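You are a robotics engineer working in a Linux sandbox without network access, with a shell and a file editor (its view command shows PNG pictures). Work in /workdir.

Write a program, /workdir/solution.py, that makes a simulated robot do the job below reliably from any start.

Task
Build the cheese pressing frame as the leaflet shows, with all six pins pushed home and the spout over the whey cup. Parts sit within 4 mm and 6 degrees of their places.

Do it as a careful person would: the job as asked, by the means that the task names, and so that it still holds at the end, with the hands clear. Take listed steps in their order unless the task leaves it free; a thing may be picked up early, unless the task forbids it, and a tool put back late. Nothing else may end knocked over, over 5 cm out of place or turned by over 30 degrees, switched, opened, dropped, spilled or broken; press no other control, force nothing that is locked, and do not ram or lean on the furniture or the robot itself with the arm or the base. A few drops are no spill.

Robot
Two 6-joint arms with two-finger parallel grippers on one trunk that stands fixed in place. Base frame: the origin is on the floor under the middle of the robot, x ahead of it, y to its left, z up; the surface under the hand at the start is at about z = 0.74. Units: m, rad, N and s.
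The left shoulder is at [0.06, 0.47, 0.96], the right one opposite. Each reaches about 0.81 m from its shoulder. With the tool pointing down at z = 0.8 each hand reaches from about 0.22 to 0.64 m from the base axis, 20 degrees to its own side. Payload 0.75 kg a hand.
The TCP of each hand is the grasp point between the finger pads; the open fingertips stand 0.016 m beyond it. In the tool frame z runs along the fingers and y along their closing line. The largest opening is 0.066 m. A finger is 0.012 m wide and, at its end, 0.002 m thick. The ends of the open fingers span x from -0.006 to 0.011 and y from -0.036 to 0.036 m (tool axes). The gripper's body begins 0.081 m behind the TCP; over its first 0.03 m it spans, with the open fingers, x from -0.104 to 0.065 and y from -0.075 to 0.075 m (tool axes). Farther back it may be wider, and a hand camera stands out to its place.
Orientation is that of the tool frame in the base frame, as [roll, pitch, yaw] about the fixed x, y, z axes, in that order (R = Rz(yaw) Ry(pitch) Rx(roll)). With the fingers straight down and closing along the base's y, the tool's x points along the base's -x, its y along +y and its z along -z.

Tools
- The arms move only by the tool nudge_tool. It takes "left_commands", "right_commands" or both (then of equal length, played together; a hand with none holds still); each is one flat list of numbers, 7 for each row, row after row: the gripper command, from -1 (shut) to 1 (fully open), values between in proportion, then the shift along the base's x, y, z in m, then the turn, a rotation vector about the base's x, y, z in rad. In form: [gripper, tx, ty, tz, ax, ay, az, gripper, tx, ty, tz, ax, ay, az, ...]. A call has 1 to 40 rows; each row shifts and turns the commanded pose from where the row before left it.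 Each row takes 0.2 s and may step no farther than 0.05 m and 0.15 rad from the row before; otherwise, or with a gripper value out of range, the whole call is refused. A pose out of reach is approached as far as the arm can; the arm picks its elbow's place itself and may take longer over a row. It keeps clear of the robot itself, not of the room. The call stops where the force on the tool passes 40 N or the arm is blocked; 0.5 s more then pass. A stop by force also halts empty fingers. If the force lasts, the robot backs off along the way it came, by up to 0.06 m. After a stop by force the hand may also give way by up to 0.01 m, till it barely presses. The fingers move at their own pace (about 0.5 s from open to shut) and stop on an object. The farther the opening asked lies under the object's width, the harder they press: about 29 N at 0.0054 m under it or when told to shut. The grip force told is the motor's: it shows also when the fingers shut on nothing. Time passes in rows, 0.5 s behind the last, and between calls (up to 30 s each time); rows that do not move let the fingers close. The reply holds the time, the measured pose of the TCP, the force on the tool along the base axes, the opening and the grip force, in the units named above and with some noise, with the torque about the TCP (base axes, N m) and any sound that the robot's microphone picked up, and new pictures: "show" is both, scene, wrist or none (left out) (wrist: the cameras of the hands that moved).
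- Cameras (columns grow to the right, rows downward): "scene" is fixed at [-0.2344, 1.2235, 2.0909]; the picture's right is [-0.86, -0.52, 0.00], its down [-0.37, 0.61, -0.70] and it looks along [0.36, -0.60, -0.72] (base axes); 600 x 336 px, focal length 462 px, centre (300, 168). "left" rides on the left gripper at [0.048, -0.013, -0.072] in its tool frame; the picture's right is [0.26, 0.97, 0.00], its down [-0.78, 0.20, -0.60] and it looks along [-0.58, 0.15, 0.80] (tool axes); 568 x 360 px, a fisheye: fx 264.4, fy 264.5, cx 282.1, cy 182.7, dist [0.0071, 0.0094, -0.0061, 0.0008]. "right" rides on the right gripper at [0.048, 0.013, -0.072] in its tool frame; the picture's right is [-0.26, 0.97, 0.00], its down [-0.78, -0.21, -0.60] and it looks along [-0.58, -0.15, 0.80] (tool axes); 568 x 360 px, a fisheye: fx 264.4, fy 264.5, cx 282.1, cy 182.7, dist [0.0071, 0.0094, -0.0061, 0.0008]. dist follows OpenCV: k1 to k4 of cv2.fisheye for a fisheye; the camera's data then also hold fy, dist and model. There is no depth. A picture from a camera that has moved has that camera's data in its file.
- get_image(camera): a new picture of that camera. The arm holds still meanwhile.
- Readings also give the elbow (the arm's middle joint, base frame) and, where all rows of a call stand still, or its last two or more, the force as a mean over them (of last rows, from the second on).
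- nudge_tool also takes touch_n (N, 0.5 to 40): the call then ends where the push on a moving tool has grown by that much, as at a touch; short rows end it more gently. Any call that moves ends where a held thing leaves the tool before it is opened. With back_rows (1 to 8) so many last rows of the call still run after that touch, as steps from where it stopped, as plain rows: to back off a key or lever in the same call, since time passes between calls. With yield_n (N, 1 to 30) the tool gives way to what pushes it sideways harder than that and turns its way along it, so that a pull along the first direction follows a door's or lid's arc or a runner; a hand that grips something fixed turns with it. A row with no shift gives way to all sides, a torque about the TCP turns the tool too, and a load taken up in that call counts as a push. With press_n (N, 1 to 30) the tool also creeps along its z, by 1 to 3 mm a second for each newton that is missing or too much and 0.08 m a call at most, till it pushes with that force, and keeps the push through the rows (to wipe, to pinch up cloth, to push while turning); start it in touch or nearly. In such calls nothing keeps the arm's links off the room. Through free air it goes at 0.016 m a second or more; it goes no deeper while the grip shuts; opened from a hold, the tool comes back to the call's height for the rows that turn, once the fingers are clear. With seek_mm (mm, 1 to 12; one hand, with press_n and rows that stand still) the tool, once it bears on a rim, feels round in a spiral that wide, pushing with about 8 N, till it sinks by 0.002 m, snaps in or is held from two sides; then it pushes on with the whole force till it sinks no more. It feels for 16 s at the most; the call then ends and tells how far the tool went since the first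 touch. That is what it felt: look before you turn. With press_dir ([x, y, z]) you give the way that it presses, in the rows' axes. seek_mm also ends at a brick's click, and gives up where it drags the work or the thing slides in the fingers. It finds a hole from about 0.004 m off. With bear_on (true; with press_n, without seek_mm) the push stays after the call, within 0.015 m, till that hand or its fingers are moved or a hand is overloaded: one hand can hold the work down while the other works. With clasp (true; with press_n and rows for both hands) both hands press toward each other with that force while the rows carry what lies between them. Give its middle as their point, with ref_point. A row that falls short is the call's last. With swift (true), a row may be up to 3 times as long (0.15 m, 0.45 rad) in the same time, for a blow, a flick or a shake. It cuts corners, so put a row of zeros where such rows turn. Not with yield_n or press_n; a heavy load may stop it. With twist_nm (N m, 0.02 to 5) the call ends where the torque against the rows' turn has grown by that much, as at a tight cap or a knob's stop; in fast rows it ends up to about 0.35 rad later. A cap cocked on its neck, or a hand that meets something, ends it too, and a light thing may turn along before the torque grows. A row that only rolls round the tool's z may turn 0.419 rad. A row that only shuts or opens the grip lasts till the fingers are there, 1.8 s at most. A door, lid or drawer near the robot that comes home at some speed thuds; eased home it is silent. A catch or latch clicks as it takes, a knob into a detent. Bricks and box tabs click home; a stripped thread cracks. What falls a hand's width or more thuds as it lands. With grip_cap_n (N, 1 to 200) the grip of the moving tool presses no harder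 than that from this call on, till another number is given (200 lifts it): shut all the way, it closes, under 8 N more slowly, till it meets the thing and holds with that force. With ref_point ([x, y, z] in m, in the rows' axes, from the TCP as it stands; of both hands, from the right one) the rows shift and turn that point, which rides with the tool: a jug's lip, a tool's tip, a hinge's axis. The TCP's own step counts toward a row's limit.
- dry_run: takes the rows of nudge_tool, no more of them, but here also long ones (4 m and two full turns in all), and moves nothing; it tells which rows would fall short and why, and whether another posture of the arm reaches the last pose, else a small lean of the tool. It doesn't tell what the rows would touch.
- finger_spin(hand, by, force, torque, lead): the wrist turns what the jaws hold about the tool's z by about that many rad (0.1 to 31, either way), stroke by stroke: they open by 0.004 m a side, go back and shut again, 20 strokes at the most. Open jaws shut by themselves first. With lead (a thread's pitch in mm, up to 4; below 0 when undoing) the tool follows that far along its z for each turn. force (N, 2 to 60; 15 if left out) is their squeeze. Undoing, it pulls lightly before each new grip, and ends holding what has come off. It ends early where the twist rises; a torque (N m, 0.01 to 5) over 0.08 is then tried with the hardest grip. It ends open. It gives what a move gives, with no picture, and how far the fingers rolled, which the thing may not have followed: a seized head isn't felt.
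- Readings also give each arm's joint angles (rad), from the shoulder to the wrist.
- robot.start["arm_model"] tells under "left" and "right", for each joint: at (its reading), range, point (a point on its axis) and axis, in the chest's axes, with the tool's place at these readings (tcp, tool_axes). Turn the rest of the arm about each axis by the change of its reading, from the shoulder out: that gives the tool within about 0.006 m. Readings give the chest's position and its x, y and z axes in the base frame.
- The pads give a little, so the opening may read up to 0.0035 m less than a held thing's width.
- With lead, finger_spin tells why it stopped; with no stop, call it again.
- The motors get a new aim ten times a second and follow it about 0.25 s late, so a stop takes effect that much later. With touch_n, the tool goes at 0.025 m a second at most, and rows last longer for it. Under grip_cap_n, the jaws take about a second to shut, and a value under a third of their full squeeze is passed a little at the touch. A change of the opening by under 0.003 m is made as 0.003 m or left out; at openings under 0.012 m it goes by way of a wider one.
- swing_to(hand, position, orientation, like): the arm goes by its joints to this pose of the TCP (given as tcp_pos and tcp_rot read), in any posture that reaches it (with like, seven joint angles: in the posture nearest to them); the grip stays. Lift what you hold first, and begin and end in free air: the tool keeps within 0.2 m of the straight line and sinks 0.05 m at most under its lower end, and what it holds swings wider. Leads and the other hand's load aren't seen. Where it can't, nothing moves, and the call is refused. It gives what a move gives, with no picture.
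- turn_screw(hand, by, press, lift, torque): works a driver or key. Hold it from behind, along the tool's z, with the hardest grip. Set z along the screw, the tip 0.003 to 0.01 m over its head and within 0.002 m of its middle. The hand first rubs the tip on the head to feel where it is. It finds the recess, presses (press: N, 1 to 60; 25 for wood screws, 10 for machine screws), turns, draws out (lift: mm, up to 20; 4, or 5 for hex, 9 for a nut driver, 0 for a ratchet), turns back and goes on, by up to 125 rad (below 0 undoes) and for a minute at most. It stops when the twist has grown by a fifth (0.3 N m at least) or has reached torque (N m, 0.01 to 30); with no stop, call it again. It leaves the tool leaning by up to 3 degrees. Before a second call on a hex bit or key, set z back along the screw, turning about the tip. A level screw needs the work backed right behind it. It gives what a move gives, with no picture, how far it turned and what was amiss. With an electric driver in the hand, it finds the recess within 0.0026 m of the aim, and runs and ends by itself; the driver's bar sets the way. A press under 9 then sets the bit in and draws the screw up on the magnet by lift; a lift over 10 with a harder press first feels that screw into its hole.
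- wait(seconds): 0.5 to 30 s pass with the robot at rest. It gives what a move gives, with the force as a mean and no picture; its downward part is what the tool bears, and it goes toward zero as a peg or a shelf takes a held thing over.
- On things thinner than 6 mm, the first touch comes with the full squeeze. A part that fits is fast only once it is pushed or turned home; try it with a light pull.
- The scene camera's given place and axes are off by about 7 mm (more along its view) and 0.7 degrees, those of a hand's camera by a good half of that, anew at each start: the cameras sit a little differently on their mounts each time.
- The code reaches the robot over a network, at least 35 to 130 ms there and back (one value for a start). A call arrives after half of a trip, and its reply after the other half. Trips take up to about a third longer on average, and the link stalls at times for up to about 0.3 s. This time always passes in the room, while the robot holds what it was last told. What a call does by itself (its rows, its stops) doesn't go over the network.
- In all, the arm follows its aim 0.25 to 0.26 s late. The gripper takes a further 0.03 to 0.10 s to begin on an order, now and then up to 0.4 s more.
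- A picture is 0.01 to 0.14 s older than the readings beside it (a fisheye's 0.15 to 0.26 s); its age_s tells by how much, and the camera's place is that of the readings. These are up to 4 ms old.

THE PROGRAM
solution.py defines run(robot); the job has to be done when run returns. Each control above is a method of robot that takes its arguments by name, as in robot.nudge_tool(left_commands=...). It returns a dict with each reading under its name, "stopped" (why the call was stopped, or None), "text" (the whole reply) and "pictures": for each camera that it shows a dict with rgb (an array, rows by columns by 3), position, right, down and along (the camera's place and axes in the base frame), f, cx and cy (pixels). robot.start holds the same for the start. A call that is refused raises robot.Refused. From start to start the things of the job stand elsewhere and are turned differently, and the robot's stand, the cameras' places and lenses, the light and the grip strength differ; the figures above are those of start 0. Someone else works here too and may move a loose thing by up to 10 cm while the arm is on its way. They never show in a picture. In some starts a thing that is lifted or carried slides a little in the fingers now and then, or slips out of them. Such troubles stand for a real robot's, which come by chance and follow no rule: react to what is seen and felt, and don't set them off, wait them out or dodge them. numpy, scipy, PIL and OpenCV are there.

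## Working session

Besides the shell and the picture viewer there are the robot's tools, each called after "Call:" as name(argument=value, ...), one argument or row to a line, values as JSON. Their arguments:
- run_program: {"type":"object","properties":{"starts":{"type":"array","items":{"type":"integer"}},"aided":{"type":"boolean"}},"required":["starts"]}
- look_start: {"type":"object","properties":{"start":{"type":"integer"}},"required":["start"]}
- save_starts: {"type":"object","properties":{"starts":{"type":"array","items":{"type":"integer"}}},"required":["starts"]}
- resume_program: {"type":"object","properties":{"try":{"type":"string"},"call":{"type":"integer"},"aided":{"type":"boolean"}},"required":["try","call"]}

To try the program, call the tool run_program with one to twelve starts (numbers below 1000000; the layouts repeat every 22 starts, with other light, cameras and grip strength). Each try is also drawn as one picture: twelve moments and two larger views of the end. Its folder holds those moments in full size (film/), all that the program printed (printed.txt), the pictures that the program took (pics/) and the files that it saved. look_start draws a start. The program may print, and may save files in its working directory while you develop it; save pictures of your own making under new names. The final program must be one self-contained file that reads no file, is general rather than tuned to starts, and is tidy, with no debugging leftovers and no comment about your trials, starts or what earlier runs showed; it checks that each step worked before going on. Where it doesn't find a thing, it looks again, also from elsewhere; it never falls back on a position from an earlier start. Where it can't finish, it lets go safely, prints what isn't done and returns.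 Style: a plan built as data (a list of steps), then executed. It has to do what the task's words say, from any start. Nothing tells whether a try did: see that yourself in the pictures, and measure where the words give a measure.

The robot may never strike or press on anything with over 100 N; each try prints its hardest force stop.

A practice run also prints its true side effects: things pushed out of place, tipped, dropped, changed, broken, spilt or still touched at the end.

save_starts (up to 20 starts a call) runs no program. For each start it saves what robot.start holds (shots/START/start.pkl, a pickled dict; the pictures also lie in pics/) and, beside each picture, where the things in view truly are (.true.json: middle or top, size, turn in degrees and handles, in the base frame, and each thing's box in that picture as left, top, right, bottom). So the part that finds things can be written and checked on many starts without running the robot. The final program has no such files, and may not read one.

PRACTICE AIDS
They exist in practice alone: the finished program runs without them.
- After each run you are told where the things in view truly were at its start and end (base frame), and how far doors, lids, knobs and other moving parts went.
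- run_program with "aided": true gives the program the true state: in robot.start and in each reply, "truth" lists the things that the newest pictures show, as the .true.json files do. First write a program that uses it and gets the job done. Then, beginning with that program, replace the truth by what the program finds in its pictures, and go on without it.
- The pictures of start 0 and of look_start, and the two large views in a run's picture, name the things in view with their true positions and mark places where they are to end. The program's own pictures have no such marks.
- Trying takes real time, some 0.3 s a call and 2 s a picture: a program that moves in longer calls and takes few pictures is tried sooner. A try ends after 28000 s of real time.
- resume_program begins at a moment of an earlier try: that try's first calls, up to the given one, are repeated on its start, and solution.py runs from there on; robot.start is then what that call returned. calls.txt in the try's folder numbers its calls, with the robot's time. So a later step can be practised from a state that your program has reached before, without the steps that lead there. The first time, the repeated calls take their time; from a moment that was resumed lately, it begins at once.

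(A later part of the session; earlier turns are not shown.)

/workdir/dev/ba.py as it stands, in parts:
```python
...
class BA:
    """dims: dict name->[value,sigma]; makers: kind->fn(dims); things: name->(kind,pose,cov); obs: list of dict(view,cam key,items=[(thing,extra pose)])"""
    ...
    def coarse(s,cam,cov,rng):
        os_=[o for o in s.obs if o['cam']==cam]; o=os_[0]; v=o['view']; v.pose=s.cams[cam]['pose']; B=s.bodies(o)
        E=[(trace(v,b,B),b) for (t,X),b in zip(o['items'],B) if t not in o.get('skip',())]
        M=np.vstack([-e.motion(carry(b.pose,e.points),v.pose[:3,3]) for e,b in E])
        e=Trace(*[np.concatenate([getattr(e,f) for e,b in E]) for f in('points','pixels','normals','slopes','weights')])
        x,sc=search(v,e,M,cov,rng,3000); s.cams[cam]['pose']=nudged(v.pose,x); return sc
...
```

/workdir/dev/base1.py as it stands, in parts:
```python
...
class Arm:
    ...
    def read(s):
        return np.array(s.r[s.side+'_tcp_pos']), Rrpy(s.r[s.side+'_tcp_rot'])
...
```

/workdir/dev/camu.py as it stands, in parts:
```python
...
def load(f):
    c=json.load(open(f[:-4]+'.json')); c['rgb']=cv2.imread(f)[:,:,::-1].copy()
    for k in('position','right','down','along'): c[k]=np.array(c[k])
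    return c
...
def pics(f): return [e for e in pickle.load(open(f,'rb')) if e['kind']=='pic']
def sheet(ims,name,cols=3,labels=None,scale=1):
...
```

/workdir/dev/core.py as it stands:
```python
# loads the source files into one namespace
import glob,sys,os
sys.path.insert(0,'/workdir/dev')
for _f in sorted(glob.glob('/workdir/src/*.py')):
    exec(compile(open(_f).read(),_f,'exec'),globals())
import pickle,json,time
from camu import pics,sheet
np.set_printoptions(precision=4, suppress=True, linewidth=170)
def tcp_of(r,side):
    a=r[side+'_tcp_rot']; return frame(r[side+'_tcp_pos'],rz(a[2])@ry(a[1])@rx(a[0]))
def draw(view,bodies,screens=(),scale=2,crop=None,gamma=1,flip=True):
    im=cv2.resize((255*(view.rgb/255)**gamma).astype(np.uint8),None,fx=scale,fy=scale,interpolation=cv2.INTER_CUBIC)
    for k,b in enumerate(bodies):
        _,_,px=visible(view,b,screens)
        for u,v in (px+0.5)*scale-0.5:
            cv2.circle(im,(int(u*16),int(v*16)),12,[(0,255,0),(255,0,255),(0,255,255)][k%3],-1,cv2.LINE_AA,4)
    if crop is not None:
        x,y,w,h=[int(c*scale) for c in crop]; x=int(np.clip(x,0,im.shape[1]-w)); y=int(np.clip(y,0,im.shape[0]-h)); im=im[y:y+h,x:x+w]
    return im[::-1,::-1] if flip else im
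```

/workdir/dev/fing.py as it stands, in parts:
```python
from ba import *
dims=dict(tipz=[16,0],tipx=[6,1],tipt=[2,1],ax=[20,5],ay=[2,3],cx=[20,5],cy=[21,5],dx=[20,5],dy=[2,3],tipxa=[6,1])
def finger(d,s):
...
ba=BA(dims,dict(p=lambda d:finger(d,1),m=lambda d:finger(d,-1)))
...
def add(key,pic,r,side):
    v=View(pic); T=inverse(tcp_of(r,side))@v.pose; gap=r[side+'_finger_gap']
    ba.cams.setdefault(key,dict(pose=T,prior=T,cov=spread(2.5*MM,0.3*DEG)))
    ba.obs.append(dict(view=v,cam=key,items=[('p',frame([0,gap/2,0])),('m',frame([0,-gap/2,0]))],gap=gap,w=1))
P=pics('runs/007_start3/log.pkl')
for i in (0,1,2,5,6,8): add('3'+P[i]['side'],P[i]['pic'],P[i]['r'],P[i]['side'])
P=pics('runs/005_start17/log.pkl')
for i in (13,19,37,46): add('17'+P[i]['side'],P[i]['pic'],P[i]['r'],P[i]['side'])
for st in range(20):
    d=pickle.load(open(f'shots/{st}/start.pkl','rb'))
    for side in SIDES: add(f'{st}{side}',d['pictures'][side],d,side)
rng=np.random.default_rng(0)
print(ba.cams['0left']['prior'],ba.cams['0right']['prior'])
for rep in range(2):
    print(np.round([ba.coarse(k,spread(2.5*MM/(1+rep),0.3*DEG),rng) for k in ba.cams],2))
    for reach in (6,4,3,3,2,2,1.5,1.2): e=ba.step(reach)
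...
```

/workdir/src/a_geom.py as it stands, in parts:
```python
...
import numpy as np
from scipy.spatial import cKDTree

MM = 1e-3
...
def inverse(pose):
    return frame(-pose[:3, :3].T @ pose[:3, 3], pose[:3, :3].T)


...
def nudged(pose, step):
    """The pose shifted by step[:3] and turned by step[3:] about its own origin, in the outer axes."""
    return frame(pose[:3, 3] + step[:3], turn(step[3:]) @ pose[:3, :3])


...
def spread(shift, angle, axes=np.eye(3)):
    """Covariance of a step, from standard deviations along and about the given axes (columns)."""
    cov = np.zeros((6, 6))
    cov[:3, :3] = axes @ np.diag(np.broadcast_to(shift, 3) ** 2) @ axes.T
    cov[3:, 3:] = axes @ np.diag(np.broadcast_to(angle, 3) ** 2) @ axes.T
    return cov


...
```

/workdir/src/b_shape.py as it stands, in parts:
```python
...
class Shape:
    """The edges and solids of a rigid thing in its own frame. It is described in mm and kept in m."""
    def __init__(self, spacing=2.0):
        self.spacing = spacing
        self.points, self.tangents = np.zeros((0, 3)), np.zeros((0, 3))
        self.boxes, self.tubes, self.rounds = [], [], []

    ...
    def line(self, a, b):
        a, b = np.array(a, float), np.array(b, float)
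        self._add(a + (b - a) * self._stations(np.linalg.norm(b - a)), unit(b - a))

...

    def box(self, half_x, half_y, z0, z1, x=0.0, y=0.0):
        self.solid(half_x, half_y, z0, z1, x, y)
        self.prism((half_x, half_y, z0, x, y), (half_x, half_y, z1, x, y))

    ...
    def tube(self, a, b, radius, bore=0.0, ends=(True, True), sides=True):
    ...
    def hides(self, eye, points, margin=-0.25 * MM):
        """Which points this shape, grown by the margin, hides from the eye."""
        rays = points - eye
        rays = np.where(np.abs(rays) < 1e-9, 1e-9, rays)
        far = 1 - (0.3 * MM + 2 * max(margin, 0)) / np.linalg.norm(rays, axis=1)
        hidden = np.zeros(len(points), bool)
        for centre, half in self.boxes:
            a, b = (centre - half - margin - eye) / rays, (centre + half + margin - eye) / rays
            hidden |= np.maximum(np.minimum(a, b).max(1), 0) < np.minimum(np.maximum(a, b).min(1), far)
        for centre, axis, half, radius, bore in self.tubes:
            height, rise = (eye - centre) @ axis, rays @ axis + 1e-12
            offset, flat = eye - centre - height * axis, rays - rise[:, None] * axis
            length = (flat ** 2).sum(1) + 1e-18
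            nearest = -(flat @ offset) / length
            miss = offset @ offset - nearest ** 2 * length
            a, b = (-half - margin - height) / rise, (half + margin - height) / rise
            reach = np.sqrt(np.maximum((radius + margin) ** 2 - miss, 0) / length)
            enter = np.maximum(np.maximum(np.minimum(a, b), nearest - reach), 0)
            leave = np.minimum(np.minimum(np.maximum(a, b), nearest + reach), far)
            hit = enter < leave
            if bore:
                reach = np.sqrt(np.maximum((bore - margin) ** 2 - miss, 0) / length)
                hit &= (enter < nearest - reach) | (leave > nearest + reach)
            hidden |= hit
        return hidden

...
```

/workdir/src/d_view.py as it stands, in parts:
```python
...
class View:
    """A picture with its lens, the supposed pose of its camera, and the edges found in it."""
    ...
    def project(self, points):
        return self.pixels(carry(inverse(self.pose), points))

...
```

View /workdir/v/a.png

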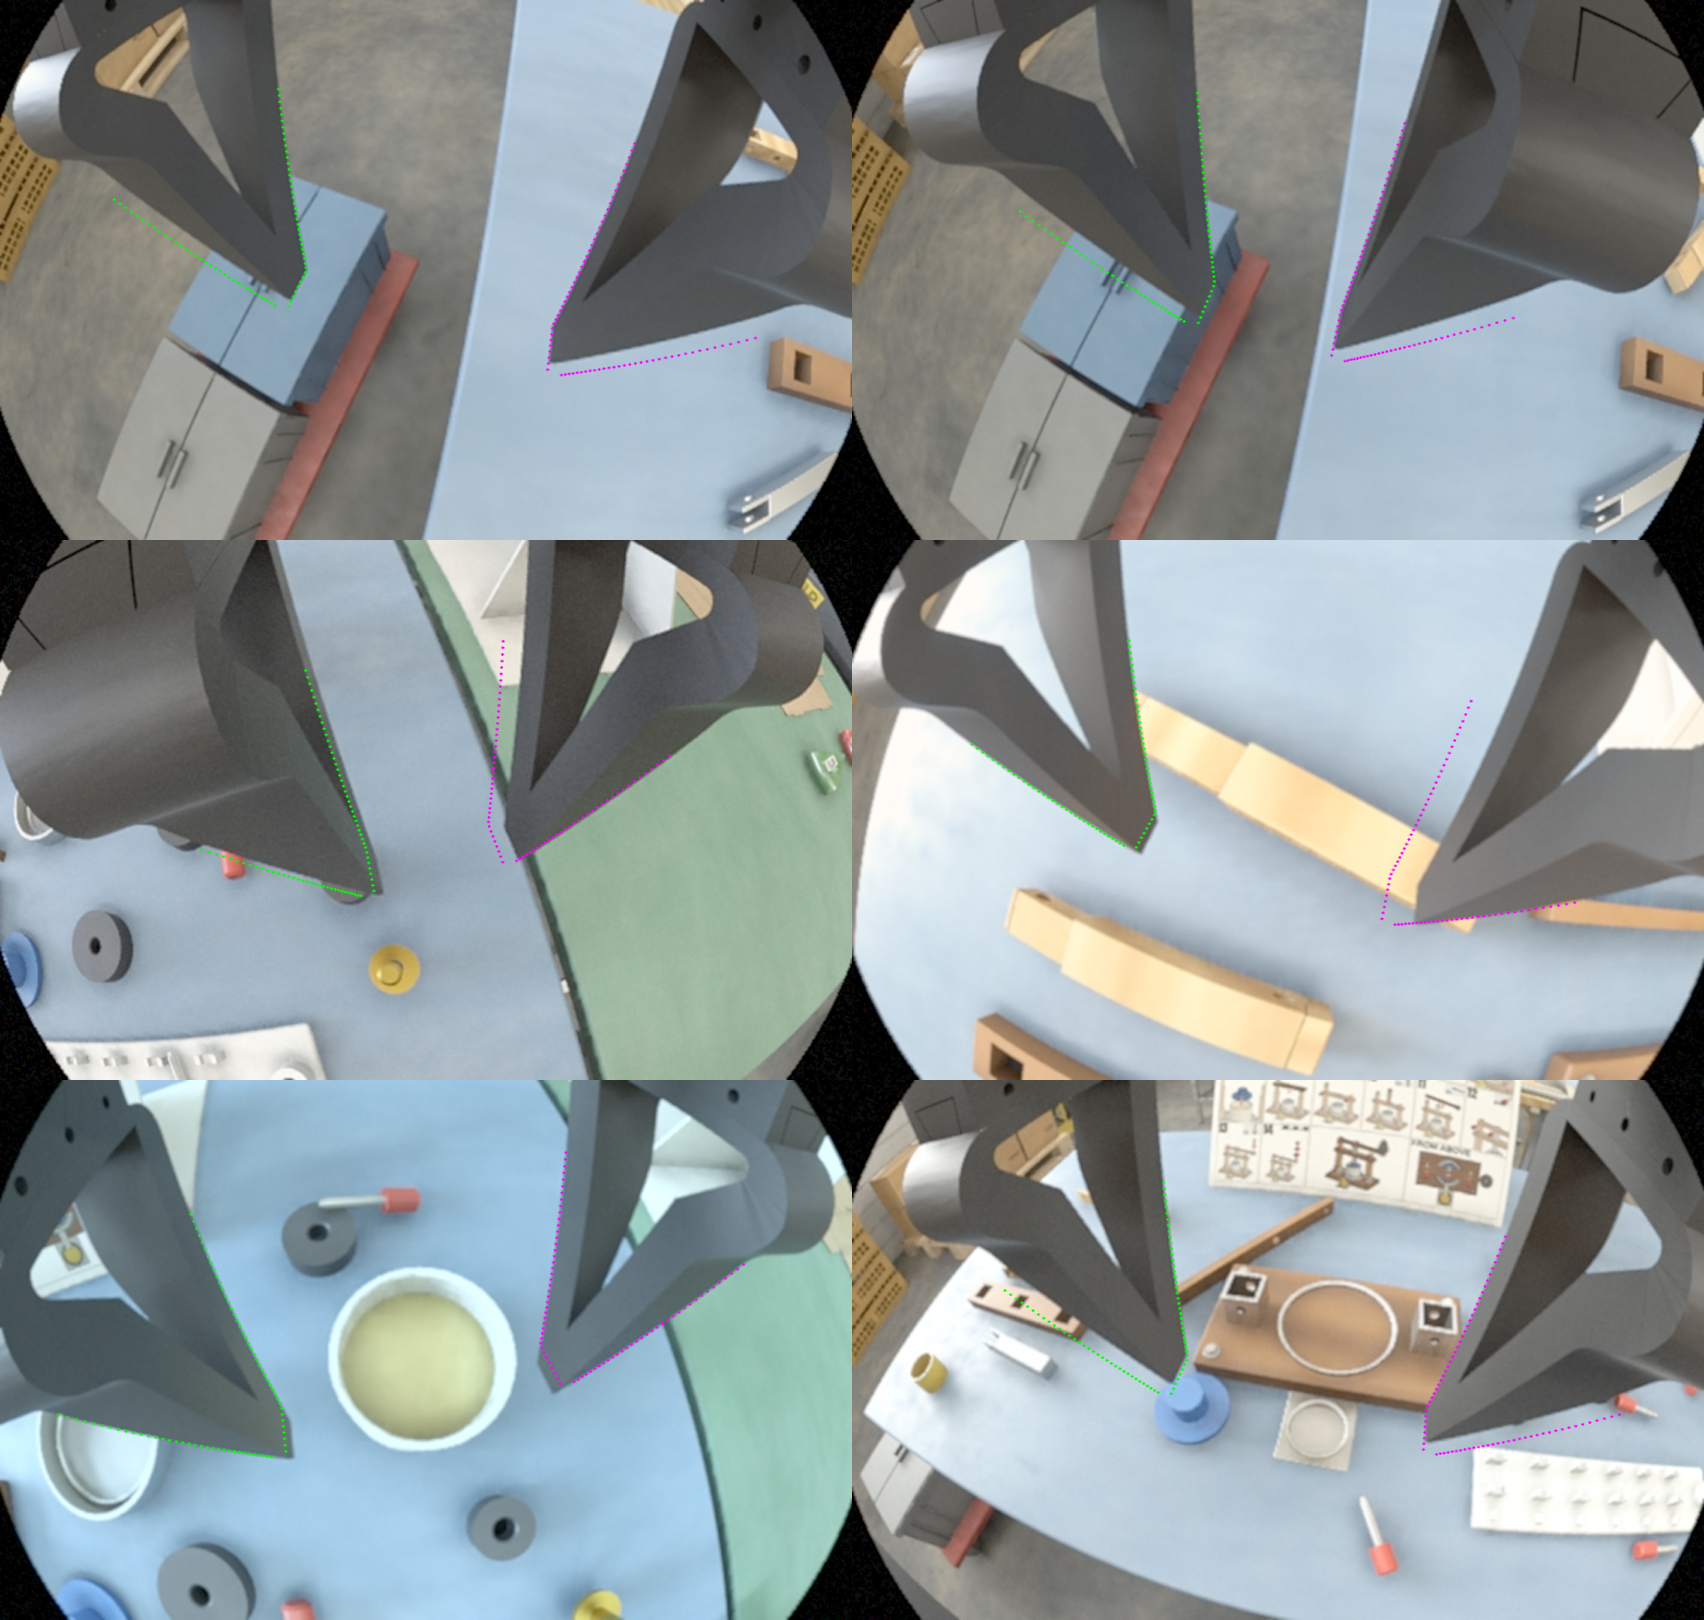

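```bash
cd /workdir; cat > dev/fing0.py <<'EOF'
from core import *
from scipy.optimize import least_squares
P3=pics('runs/007_start3/log.pkl');P17=pics('runs/005_start17/log.pkl')
obs=[(P3[0],'a',(0,0),1,dict(tm=(306,270),tp=(290,298),ap=(274,236),kl=(140,160),ku=(166,102))),
(P3[0],'a',(0,0),-1,dict(tm=(553,327),tp=(550,362),ap=(585,300),ku=(722,183),kl=(700,270),ko=(795,305),hm=(697,22))),
(P3[2],'a',(852,0),1,dict(tm=(1213,290),tp=(1203,315),ap=(1189,250),ku=(1096,103),kl=(1066,162))),
(P3[2],'a',(852,0),-1,dict(tm=(1342,320),tp=(1336,348),ku=(1452,145),kl=(1424,236),ko=(1562,280))),
(P17[13],'b',(852,540),1,dict(tm=(1156,822),tp=(1141,853),ku=(1002,647),kl=(975,703))),
(P17[13],'b',(852,540),-1,dict(tm=(1420,888),tp=(1416,921),ap=(1452,860),ku=(1612,748),kl=(1580,845),ko=(1682,886),hm=(1584,566))),
(P17[37],'c',(0,1080),1,dict(tm=(287,1418),tp=(293,1457),ap=(255,1400),ku=(122,1298),hm=(138,1133))),
(P17[37],'c',(0,1080),-1,dict(tm=(540,1355),tp=(555,1392),ap=(573,1327),ku=(678,1198),kl=(703,1262))),
]
N=['tm','tp','ap','ku','kl','ko','hm']
x0=np.array([[-6,0,16],[6,0,16],[0,0,4],[13,2,-35],[20,2,-35],[20,20,-35],[-22,2,-52]],float)
def res(x):
    X=x[:21].reshape(-1,3);out=[x[21:].reshape(3,6).ravel()/np.tile([2.5,2.5,2.5,.3,.3,.3],3)]
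    for e,c,o,s,d in obs:
        v=e.setdefault('v',View(e['pic'])); side=e['side']; sg=1 if side=='left' else -1
        T=inverse(tcp_of(e['r'],side))@e.setdefault('p0',v.pose.copy())
        v.pose=nudged(T,x[21:].reshape(3,6)['abc'.index(c)]*[MM,MM,MM,DEG,DEG,DEG])
        for k,(U,V) in d.items():
            p=X[N.index(k)]*MM; p=np.array([p[0],s*(p[1]+e['r'][side+'_finger_gap']/2),p[2]])
            out.append((v.project(p)-[567-((U-o[0]+.5)/1.5-.5),359-((V-o[1]+.5)/1.5-.5)])/1.0)
    return np.concatenate(out)
r=least_squares(res,np.r_[x0.ravel(),np.zeros(18)],loss='soft_l1')
print(dict(zip(N,np.round(r.x[:21].reshape(-1,3),1).tolist())));print(r.x[21:].reshape(3,6));print(np.round(r.fun[18:],1))
for st in range(6):
    d=pickle.load(open(f'shots/{st}/start.pkl','rb'))
    print([ (inverse(tcp_of(d,s))@View(d['pictures'][s]).pose)[:3,3]*1e3 for s in SIDES],d['pictures']['left']['f'],d['pictures']['left']['cx'])
EOF
python3 dev/fing0.py
```

```text
{'tm': [0.3, 0.4, 12.0], 'tp': [9.6, 0.4, 12.1], 'ap': [4.0, 1.9, -6.9], 'ku': [10.8, 7.6, -46.6], 'kl': [21.8, 5.2, -42.9], 'ko': [20.0, 25.0, -38.6], 'hm': [-5.7, 3.1, -60.9]}
[[ 2.0656 -0.7055  0.2711  0.1449 -0.1325 -0.0421]
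 [-4.0392  0.5558  2.5184 -0.3147  0.0685 -1.1205]
 [ 0.5461 -1.5396 -3.5483 -0.2649  0.0543  0.426 ]]
[  0.9  -0.5  -0.1  -0.7   0.7   1.5  -0.4  -0.5   0.1   1.2  -1.5  -0.4  -1.    0.3  -0.3  -0.7   1.8  -0.2  -4.8   2.4  -1.8  -0.    0.9  -0.3  -0.1   3.2   1.8  -0.3
  -0.1   1.    2.6   0.7  -2.   -6.5  -0.7   3.5  -0.1  -0.1   0.1  -3.8   0.4   0.5   0.7  -2.2  -0.2   0.1   0.2   0.8  -0.3   0.6   0.5  -6.8   0.8   1.3   1.1  -0.9
  -0.6  -1.6   2.1  -0.3 -10.5   0.2   0.2   4.3  -0.4  -0.3  -2.4  -2.5  -1.    0.8  -2.5   0.6   1.5   0.5   0.3   0.7  -0.1  -5.1   0.4   0.4   1.5  -0.7  -0.3  -0.1
   0.4  -0.3]
[array([ 48.3035, -12.4072, -72.2037]), array([ 48.4911,  12.7634, -70.8787])] 264.4 282.1
[array([ 48.389 , -12.1957, -72.1663]), array([ 48.5793,  12.9778, -71.2006])] 264.4 282.1
[array([ 48.4234, -13.3475, -71.9797]), array([ 48.0888,  12.8796, -70.8379])] 264.4 282.1
[array([ 48.2737, -13.3816, -72.5571]), array([ 48.3888,  12.8807, -70.8352])] 264.4 282.1
[array([ 47.5782, -12.5777, -72.5524]), array([ 48.4364,  13.2773, -71.2993])] 264.4 282.1
[array([ 48.9233, -13.15  , -72.5338]), array([ 48.1634,  12.8039, -71.2025])] 264.4 282.1
```

```bash
cd /workdir; python3 - <<'EOF'
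import re
s=open('dev/fing0.py').read()
s=s.replace("X=x[:21].reshape(-1,3);out=[x[21:]","X=x[:42].reshape(2,-1,3);out=[(X-x0).ravel()/30,x[42:]").replace("x[21:].reshape(3,6)['abc'","x[42:].reshape(3,6)['abc'").replace("p=X[N.index(k)]*MM","p=X[(1-s)//2][N.index(k)]*MM")
s=s[:s.index("r=least")]+'''r=least_squares(res,np.r_[x0.ravel(),x0.ravel(),np.zeros(18)],loss='soft_l1')
for i in (0,1): print(dict(zip(N,np.round(r.x[:42].reshape(2,-1,3)[i],1).tolist())))
print(r.x[42:].reshape(3,6));print(np.round(r.fun[60:],1))
'''
open('dev/fing1.py','w').write(s)
EOF
python3 dev/fing1.py
```

```text
{'tm': [-0.6, 1.3, 13.7], 'tp': [10.1, 0.1, 11.3], 'ap': [3.0, 3.3, -4.4], 'ku': [12.7, 5.9, -47.0], 'kl': [20.0, 7.8, -42.3], 'ko': [20.0, 20.0, -35.0], 'hm': [-19.5, 9.7, -56.1]}
{'tm': [0.8, -0.1, 11.7], 'tp': [9.8, -0.0, 11.7], 'ap': [5.4, 0.5, -9.1], 'ku': [11.1, 7.0, -46.9], 'kl': [20.6, 5.0, -41.1], 'ko': [20.1, 24.4, -38.5], 'hm': [-12.8, 5.6, -59.6]}
[[ 2.1792  0.0153  0.5669  0.3653 -0.1914  0.0104]
 [-4.0137  1.3823  2.7973  0.0214  0.0412 -1.1562]
 [ 0.217  -1.4644 -2.6595 -0.0608  0.1376  0.2314]]
[ 0.5 -0.5 -0.2 -0.7 -0.1  0.3 -0.2  4.5  0.   0.2 -1.2 -0.7 -1.2  0.4  0.2  0.6  1.   0.9 -0.6  2.  -1.7 -0.  -0.1  0.2  0.   3.4  1.  -0.5  0.2 -0.1 -0.2 -0.7  0.2
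 -0.4 -0.2  3.3 -0.   0.1 -0.3 -2.2  0.8 -0.8  0.7 -2.1 -0.7  0.5  0.1  0.7  0.1 -0.3  0.  -0.5  1.   0.6  0.9 -1.2 -0.3 -1.1  0.4 -0.1 -5.3  0.1  0.2  3.3  0.1 -0.2
 -0.3 -2.  -0.4  0.9 -0.1 -0.1  0.3  0.6 -0.  -0.  -0.3 -5.6  0.2  0.3  0.3  0.2 -2.2  1.4  4.8 -1.6]
```

```bash
cd /workdir; python3 - <<'EOF'
s=open('dev/fing.py').read()
a=s.index("dims=dict");b=s.index("ba=BA")
s=s[:a]+'''dims=dict(tipz=[12,5],tipx=[9.6,3],tipt=[1.5,2],ax=[12,5],ay=[4,3],cx=[18.5,5],cy=[21,5],tipxa=[-0.3,3],tipy=[0.3,1],tipza=[12,5],cx0=[9.6,3],amid=[0,1],cmid=[0,1],cmidy=[0,1])
def finger(d,s):
    f=Shape(1.5); zk=-30
    A0=np.array((-d['tipxa'],s*d['tipy'],d['tipza']));A1=np.array((-d['ax'],s*d['ay'],zk));Am=(A0+A1)/2+[d['amid'],0,0]
    f.line(A0,Am);f.line(Am,A1)
    f.line(A0,(d['tipx'],s*d['tipy'],d['tipz']))
    C0=np.array((d['cx0'],s*d['tipt'],d['tipz']));C1=np.array((d['cx'],s*d['cy'],zk));Cm=(C0+C1)/2+[d['cmid'],s*d['cmidy'],0]
    f.line(C0,Cm);f.line(Cm,C1)
    return f
'''+s[b:]
s=s.replace("for rep in range(2):","for rep in range(4):").replace("    print(np.round([ba.coarse(k,spread(2.5*MM/(1+rep),0.3*DEG),rng) for k in ba.cams],2))","    for c in ba.cams.values(): c['pose']=c['prior'].copy()\n    sc=[ba.coarse(k,spread(2.5*MM,0.3*DEG),rng) for k in ba.cams]; print(np.mean(sc))").replace("print(ba.cams['0left']['prior'],ba.cams['0right']['prior'])","")
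open('dev/fing.py','w').write(s)
EOF
python3 dev/fing.py
```

```text
0.6545588320244509
0.16653839944948867
tipz=13.25(0.42) tipx=9.60(3.00) tipt=2.50(0.21) ax=15.97(0.43) ay=4.11(0.07) cx=17.78(0.40) cy=20.53(0.26) tipxa=0.76(0.40) tipy=-0.02(0.05) tipza=13.36(0.42) cx0=8.86(0.40) amid=-0.01(0.03) cmid=0.05(0.06) cmidy=-0.10(0.17)
0.821772576739647
0.14155219041185
tipz=16.74(0.42) tipx=9.62(3.00) tipt=2.38(0.20) ax=18.59(0.43) ay=4.53(0.07) cx=17.32(0.40) cy=22.14(0.26) tipxa=1.94(0.40) tipy=-0.04(0.05) tipza=16.86(0.42) cx0=7.75(0.40) amid=-0.01(0.03) cmid=0.02(0.06) cmidy=-0.01(0.17)
0.8272712894188397
0.1367809593802664
tipz=17.13(0.42) tipx=9.61(3.00) tipt=2.53(0.20) ax=18.78(0.42) ay=4.55(0.07) cx=17.30(0.40) cy=22.27(0.26) tipxa=2.06(0.40) tipy=-0.04(0.05) tipza=17.22(0.42) cx0=7.59(0.40) amid=0.00(0.03) cmid=0.04(0.06) cmidy=-0.06(0.17)
0.8243303066393937
0.13670794892861002
tipz=17.12(0.42) tipx=9.61(3.00) tipt=2.52(0.20) ax=18.78(0.42) ay=4.55(0.07) cx=17.30(0.40) cy=22.26(0.26) tipxa=2.06(0.40) tipy=-0.04(0.05) tipza=17.22(0.42) cx0=7.59(0.40) amid=0.00(0.03) cmid=0.04(0.06) cmidy=-0.06(0.17)
[ 0.1254 -0.2707 -0.0809 -0.096   0.0011  0.0015] [3.3636 2.3499 3.7629 0.2107 0.2374 0.2151] [7.9811 5.5598 7.7675 0.7085 0.5575 0.5135]
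[0.4029 0.2682 0.4177 2.1768 1.8687 1.5742]
[0.97 0.97 0.91 0.97 0.92 0.84 0.96 0.96 0.96 0.9  0.92 0.93 0.91 0.96 0.92 0.96 0.92 0.94 0.92 0.96 0.96 0.96 0.95 0.95 0.96 0.92 0.92 0.97 0.98 0.96 0.96 0.96 0.92
 0.96 0.94 0.95 0.96 0.96 0.96 0.93 0.94 0.96 0.92 0.96 0.95 0.95 0.98 0.96 0.94 0.94]
```

View /workdir/v/a.png

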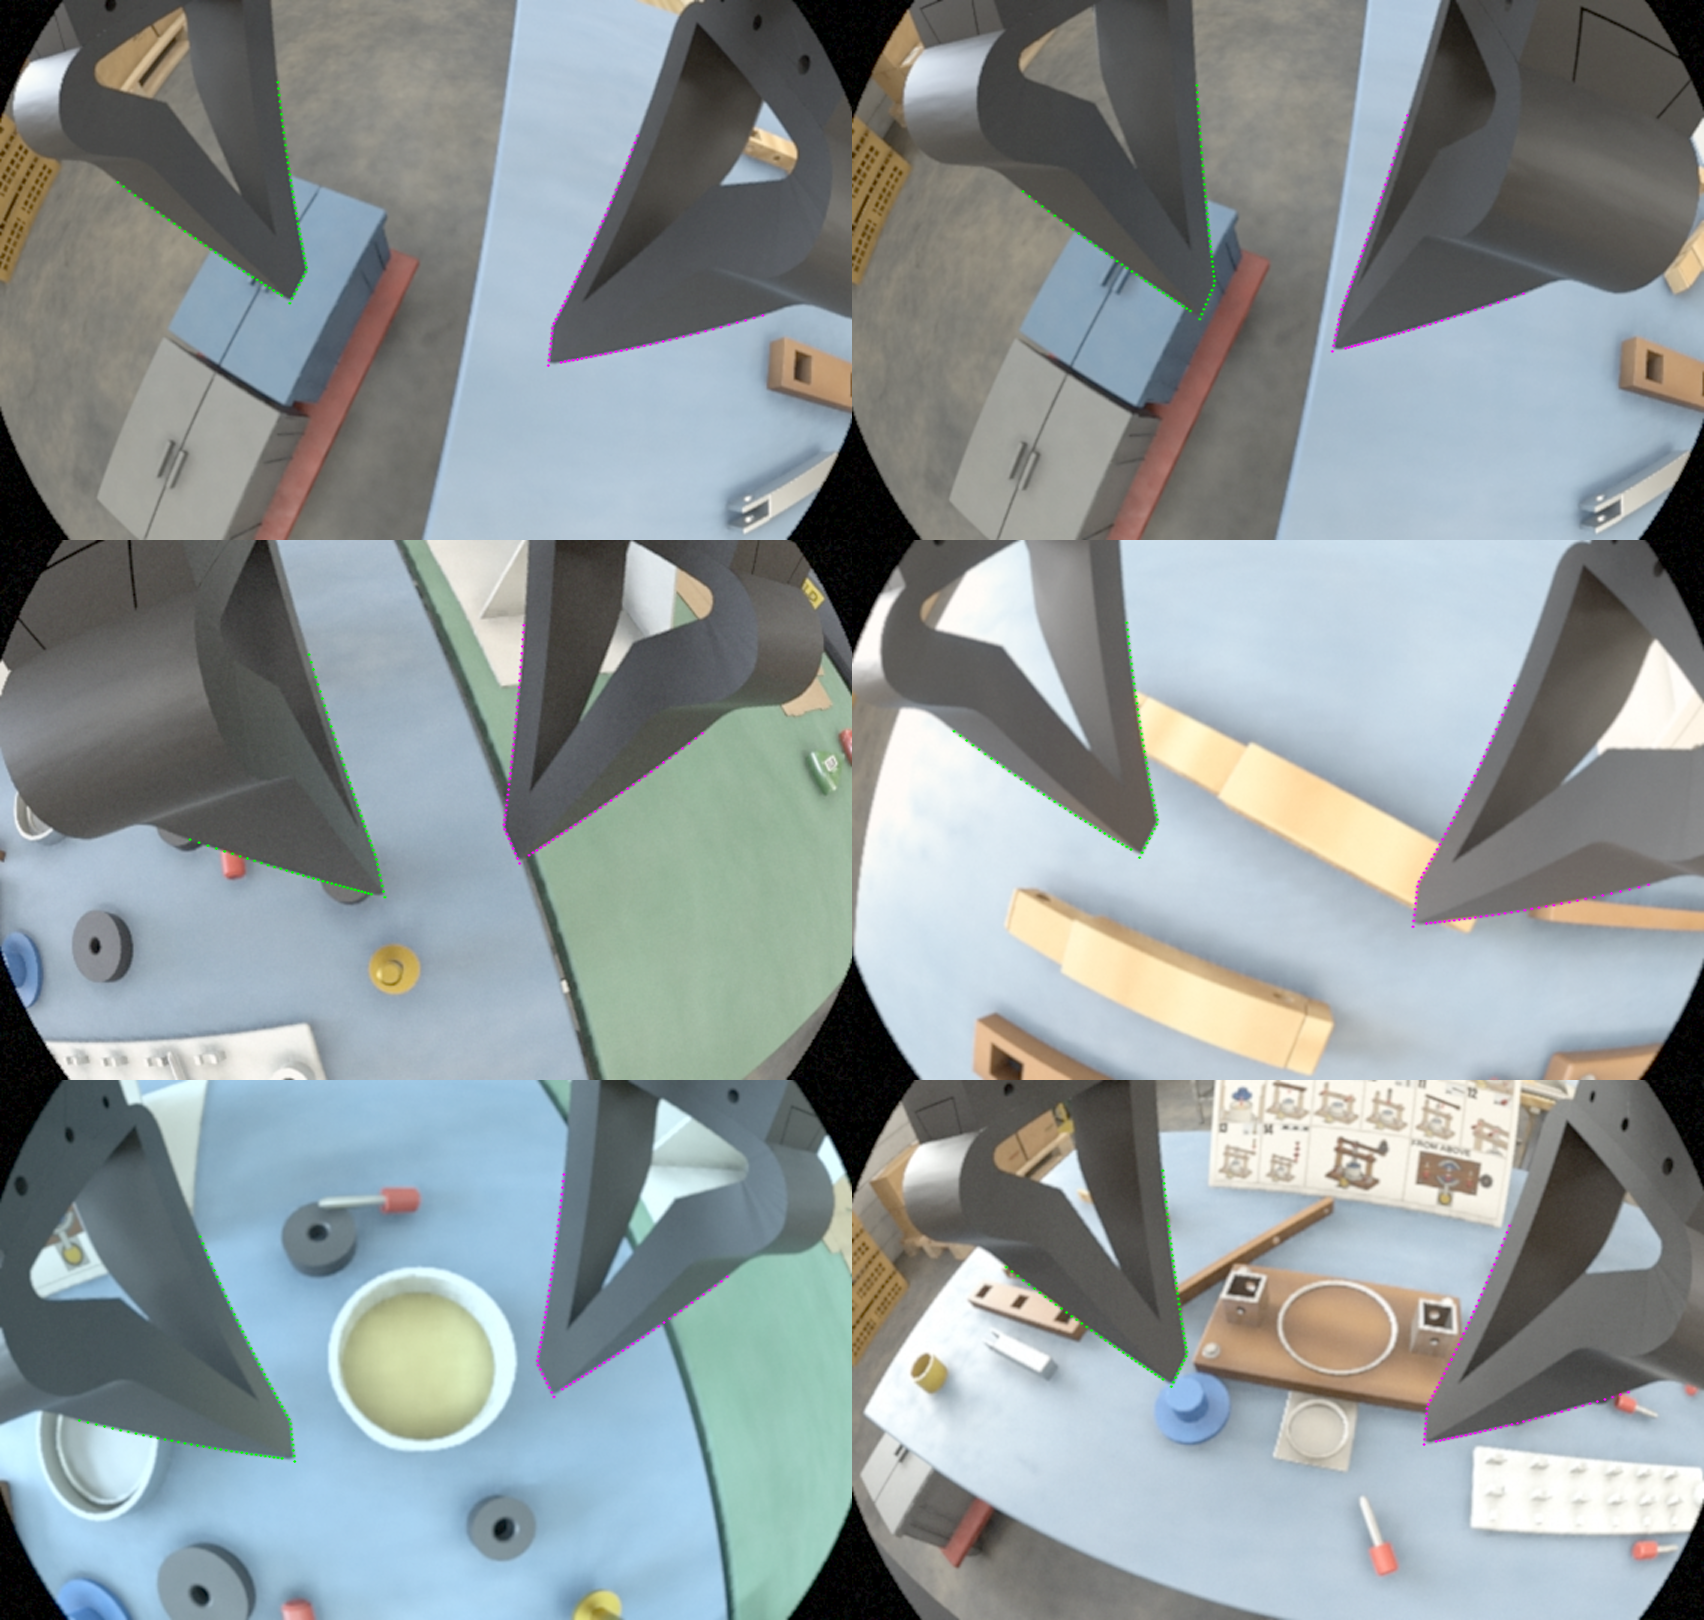

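```bash
cd /workdir
python3 - <<'EOF'
s=open('src/b_shape.py').read()
s=s.replace("self.boxes, self.tubes, self.rounds = [], [], []","self.boxes, self.tubes, self.hulls, self.rounds = [], [], [], []")
s=s.replace('''    def box(self,''','''    def hull(self, corners):
        self.hulls.append(np.unique(ConvexHull(np.array(corners) * MM).equations.round(7), axis=0))

    def box(self,''')
s=s.replace('''        for centre, axis, half, radius, bore in self.tubes:
            height, rise''','''        for planes in self.hulls:
            rate = rays @ planes[:, :3].T + 1e-12
            at = (margin - planes[:, 3] - planes[:, :3] @ eye) / rate
            hidden |= np.where(rate < 0, at, 0).max(1).clip(0) < np.minimum(np.where(rate > 0, at, 1).min(1), far)
        for centre, axis, half, radius, bore in self.tubes:
            height, rise''')
s=s.replace('''        for centre, axis, half, radius, bore in self.tubes:
            offset = points - centre''','''        for planes in self.hulls:
            best = np.minimum(best, (points @ planes[:, :3].T + planes[:, 3]).max(1))
        for centre, axis, half, radius, bore in self.tubes:
            offset = points - centre''')
open('src/b_shape.py','w').write(s)
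s=open('src/a_geom.py').read()
s=s.replace("from scipy.spatial import cKDTree","from scipy.spatial import ConvexHull, cKDTree")
open('src/a_geom.py','w').write(s)
EOF
cat > src/c_hand.py <<'EOF'


# ---------------------------------------------------------------- the hand

def finger_shape(sign):
    """One finger in tool axes, with the inner face of its tip at y = 0."""
    shape = Shape(1.5)
    shape.line((-1.6, 0, 16), (-18.3, sign * 4.55, -31))
    shape.line((-1.6, 0, 16), (8.1, 0, 16))
    shape.line((8.1, sign * 2.5, 16), (17.8, sign * 22.3, -31))
    tip = [(x, sign * y, 16) for x in (-1.6, 8.1) for y in (0, 2.5)]
    neck = [(x, sign * y, -42) for x in (-22.2, 20.3) for y in (5.6, 26.9)]
    back = [(x, sign * y, z) for x, z in ((-29, -50), (-29, -58), (-21, -81), (21, -81)) for y in (6, 28)]
    shape.hull(tip + neck)
    shape.hull(neck + back)
    shape.tube((16, sign * 5.8, -52.5), (16, sign * 29, -52.5), 12.5, ends=(False, False), sides=False)
    return shape


FINGERS = {sign: finger_shape(sign) for sign in (1, -1)}
EOF
python3 - <<'EOF'
import sys;sys.path.insert(0,'dev')
from core import *
P=pics('runs/005_start17/log.pkl')
def crop(i,U,V,w=120,h=80,z=5):
    im=P[i]['pic']['rgb'][::-1,::-1]; x=int(np.clip(U-w/2,0,568-w));y=int(np.clip(V-h/2,0,360-h))
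    return cv2.resize(im[y:y+h,x:x+w],None,fx=z*120/w,fy=z*120/w,interpolation=cv2.INTER_CUBIC)
sheet([crop(15,175,225),crop(14,110,220),crop(18,200,220),crop(17,370,195),crop(24,245,225),crop(20,85,240),crop(46,250,185),crop(41,285,190,150,100),crop(34,290,180,240,160),crop(35,260,185,180,120),crop(10,285,215,180,120),crop(26,400,100)],'v/a.png',3,scale=0.9)
EOF
```

```text
(no output)
```

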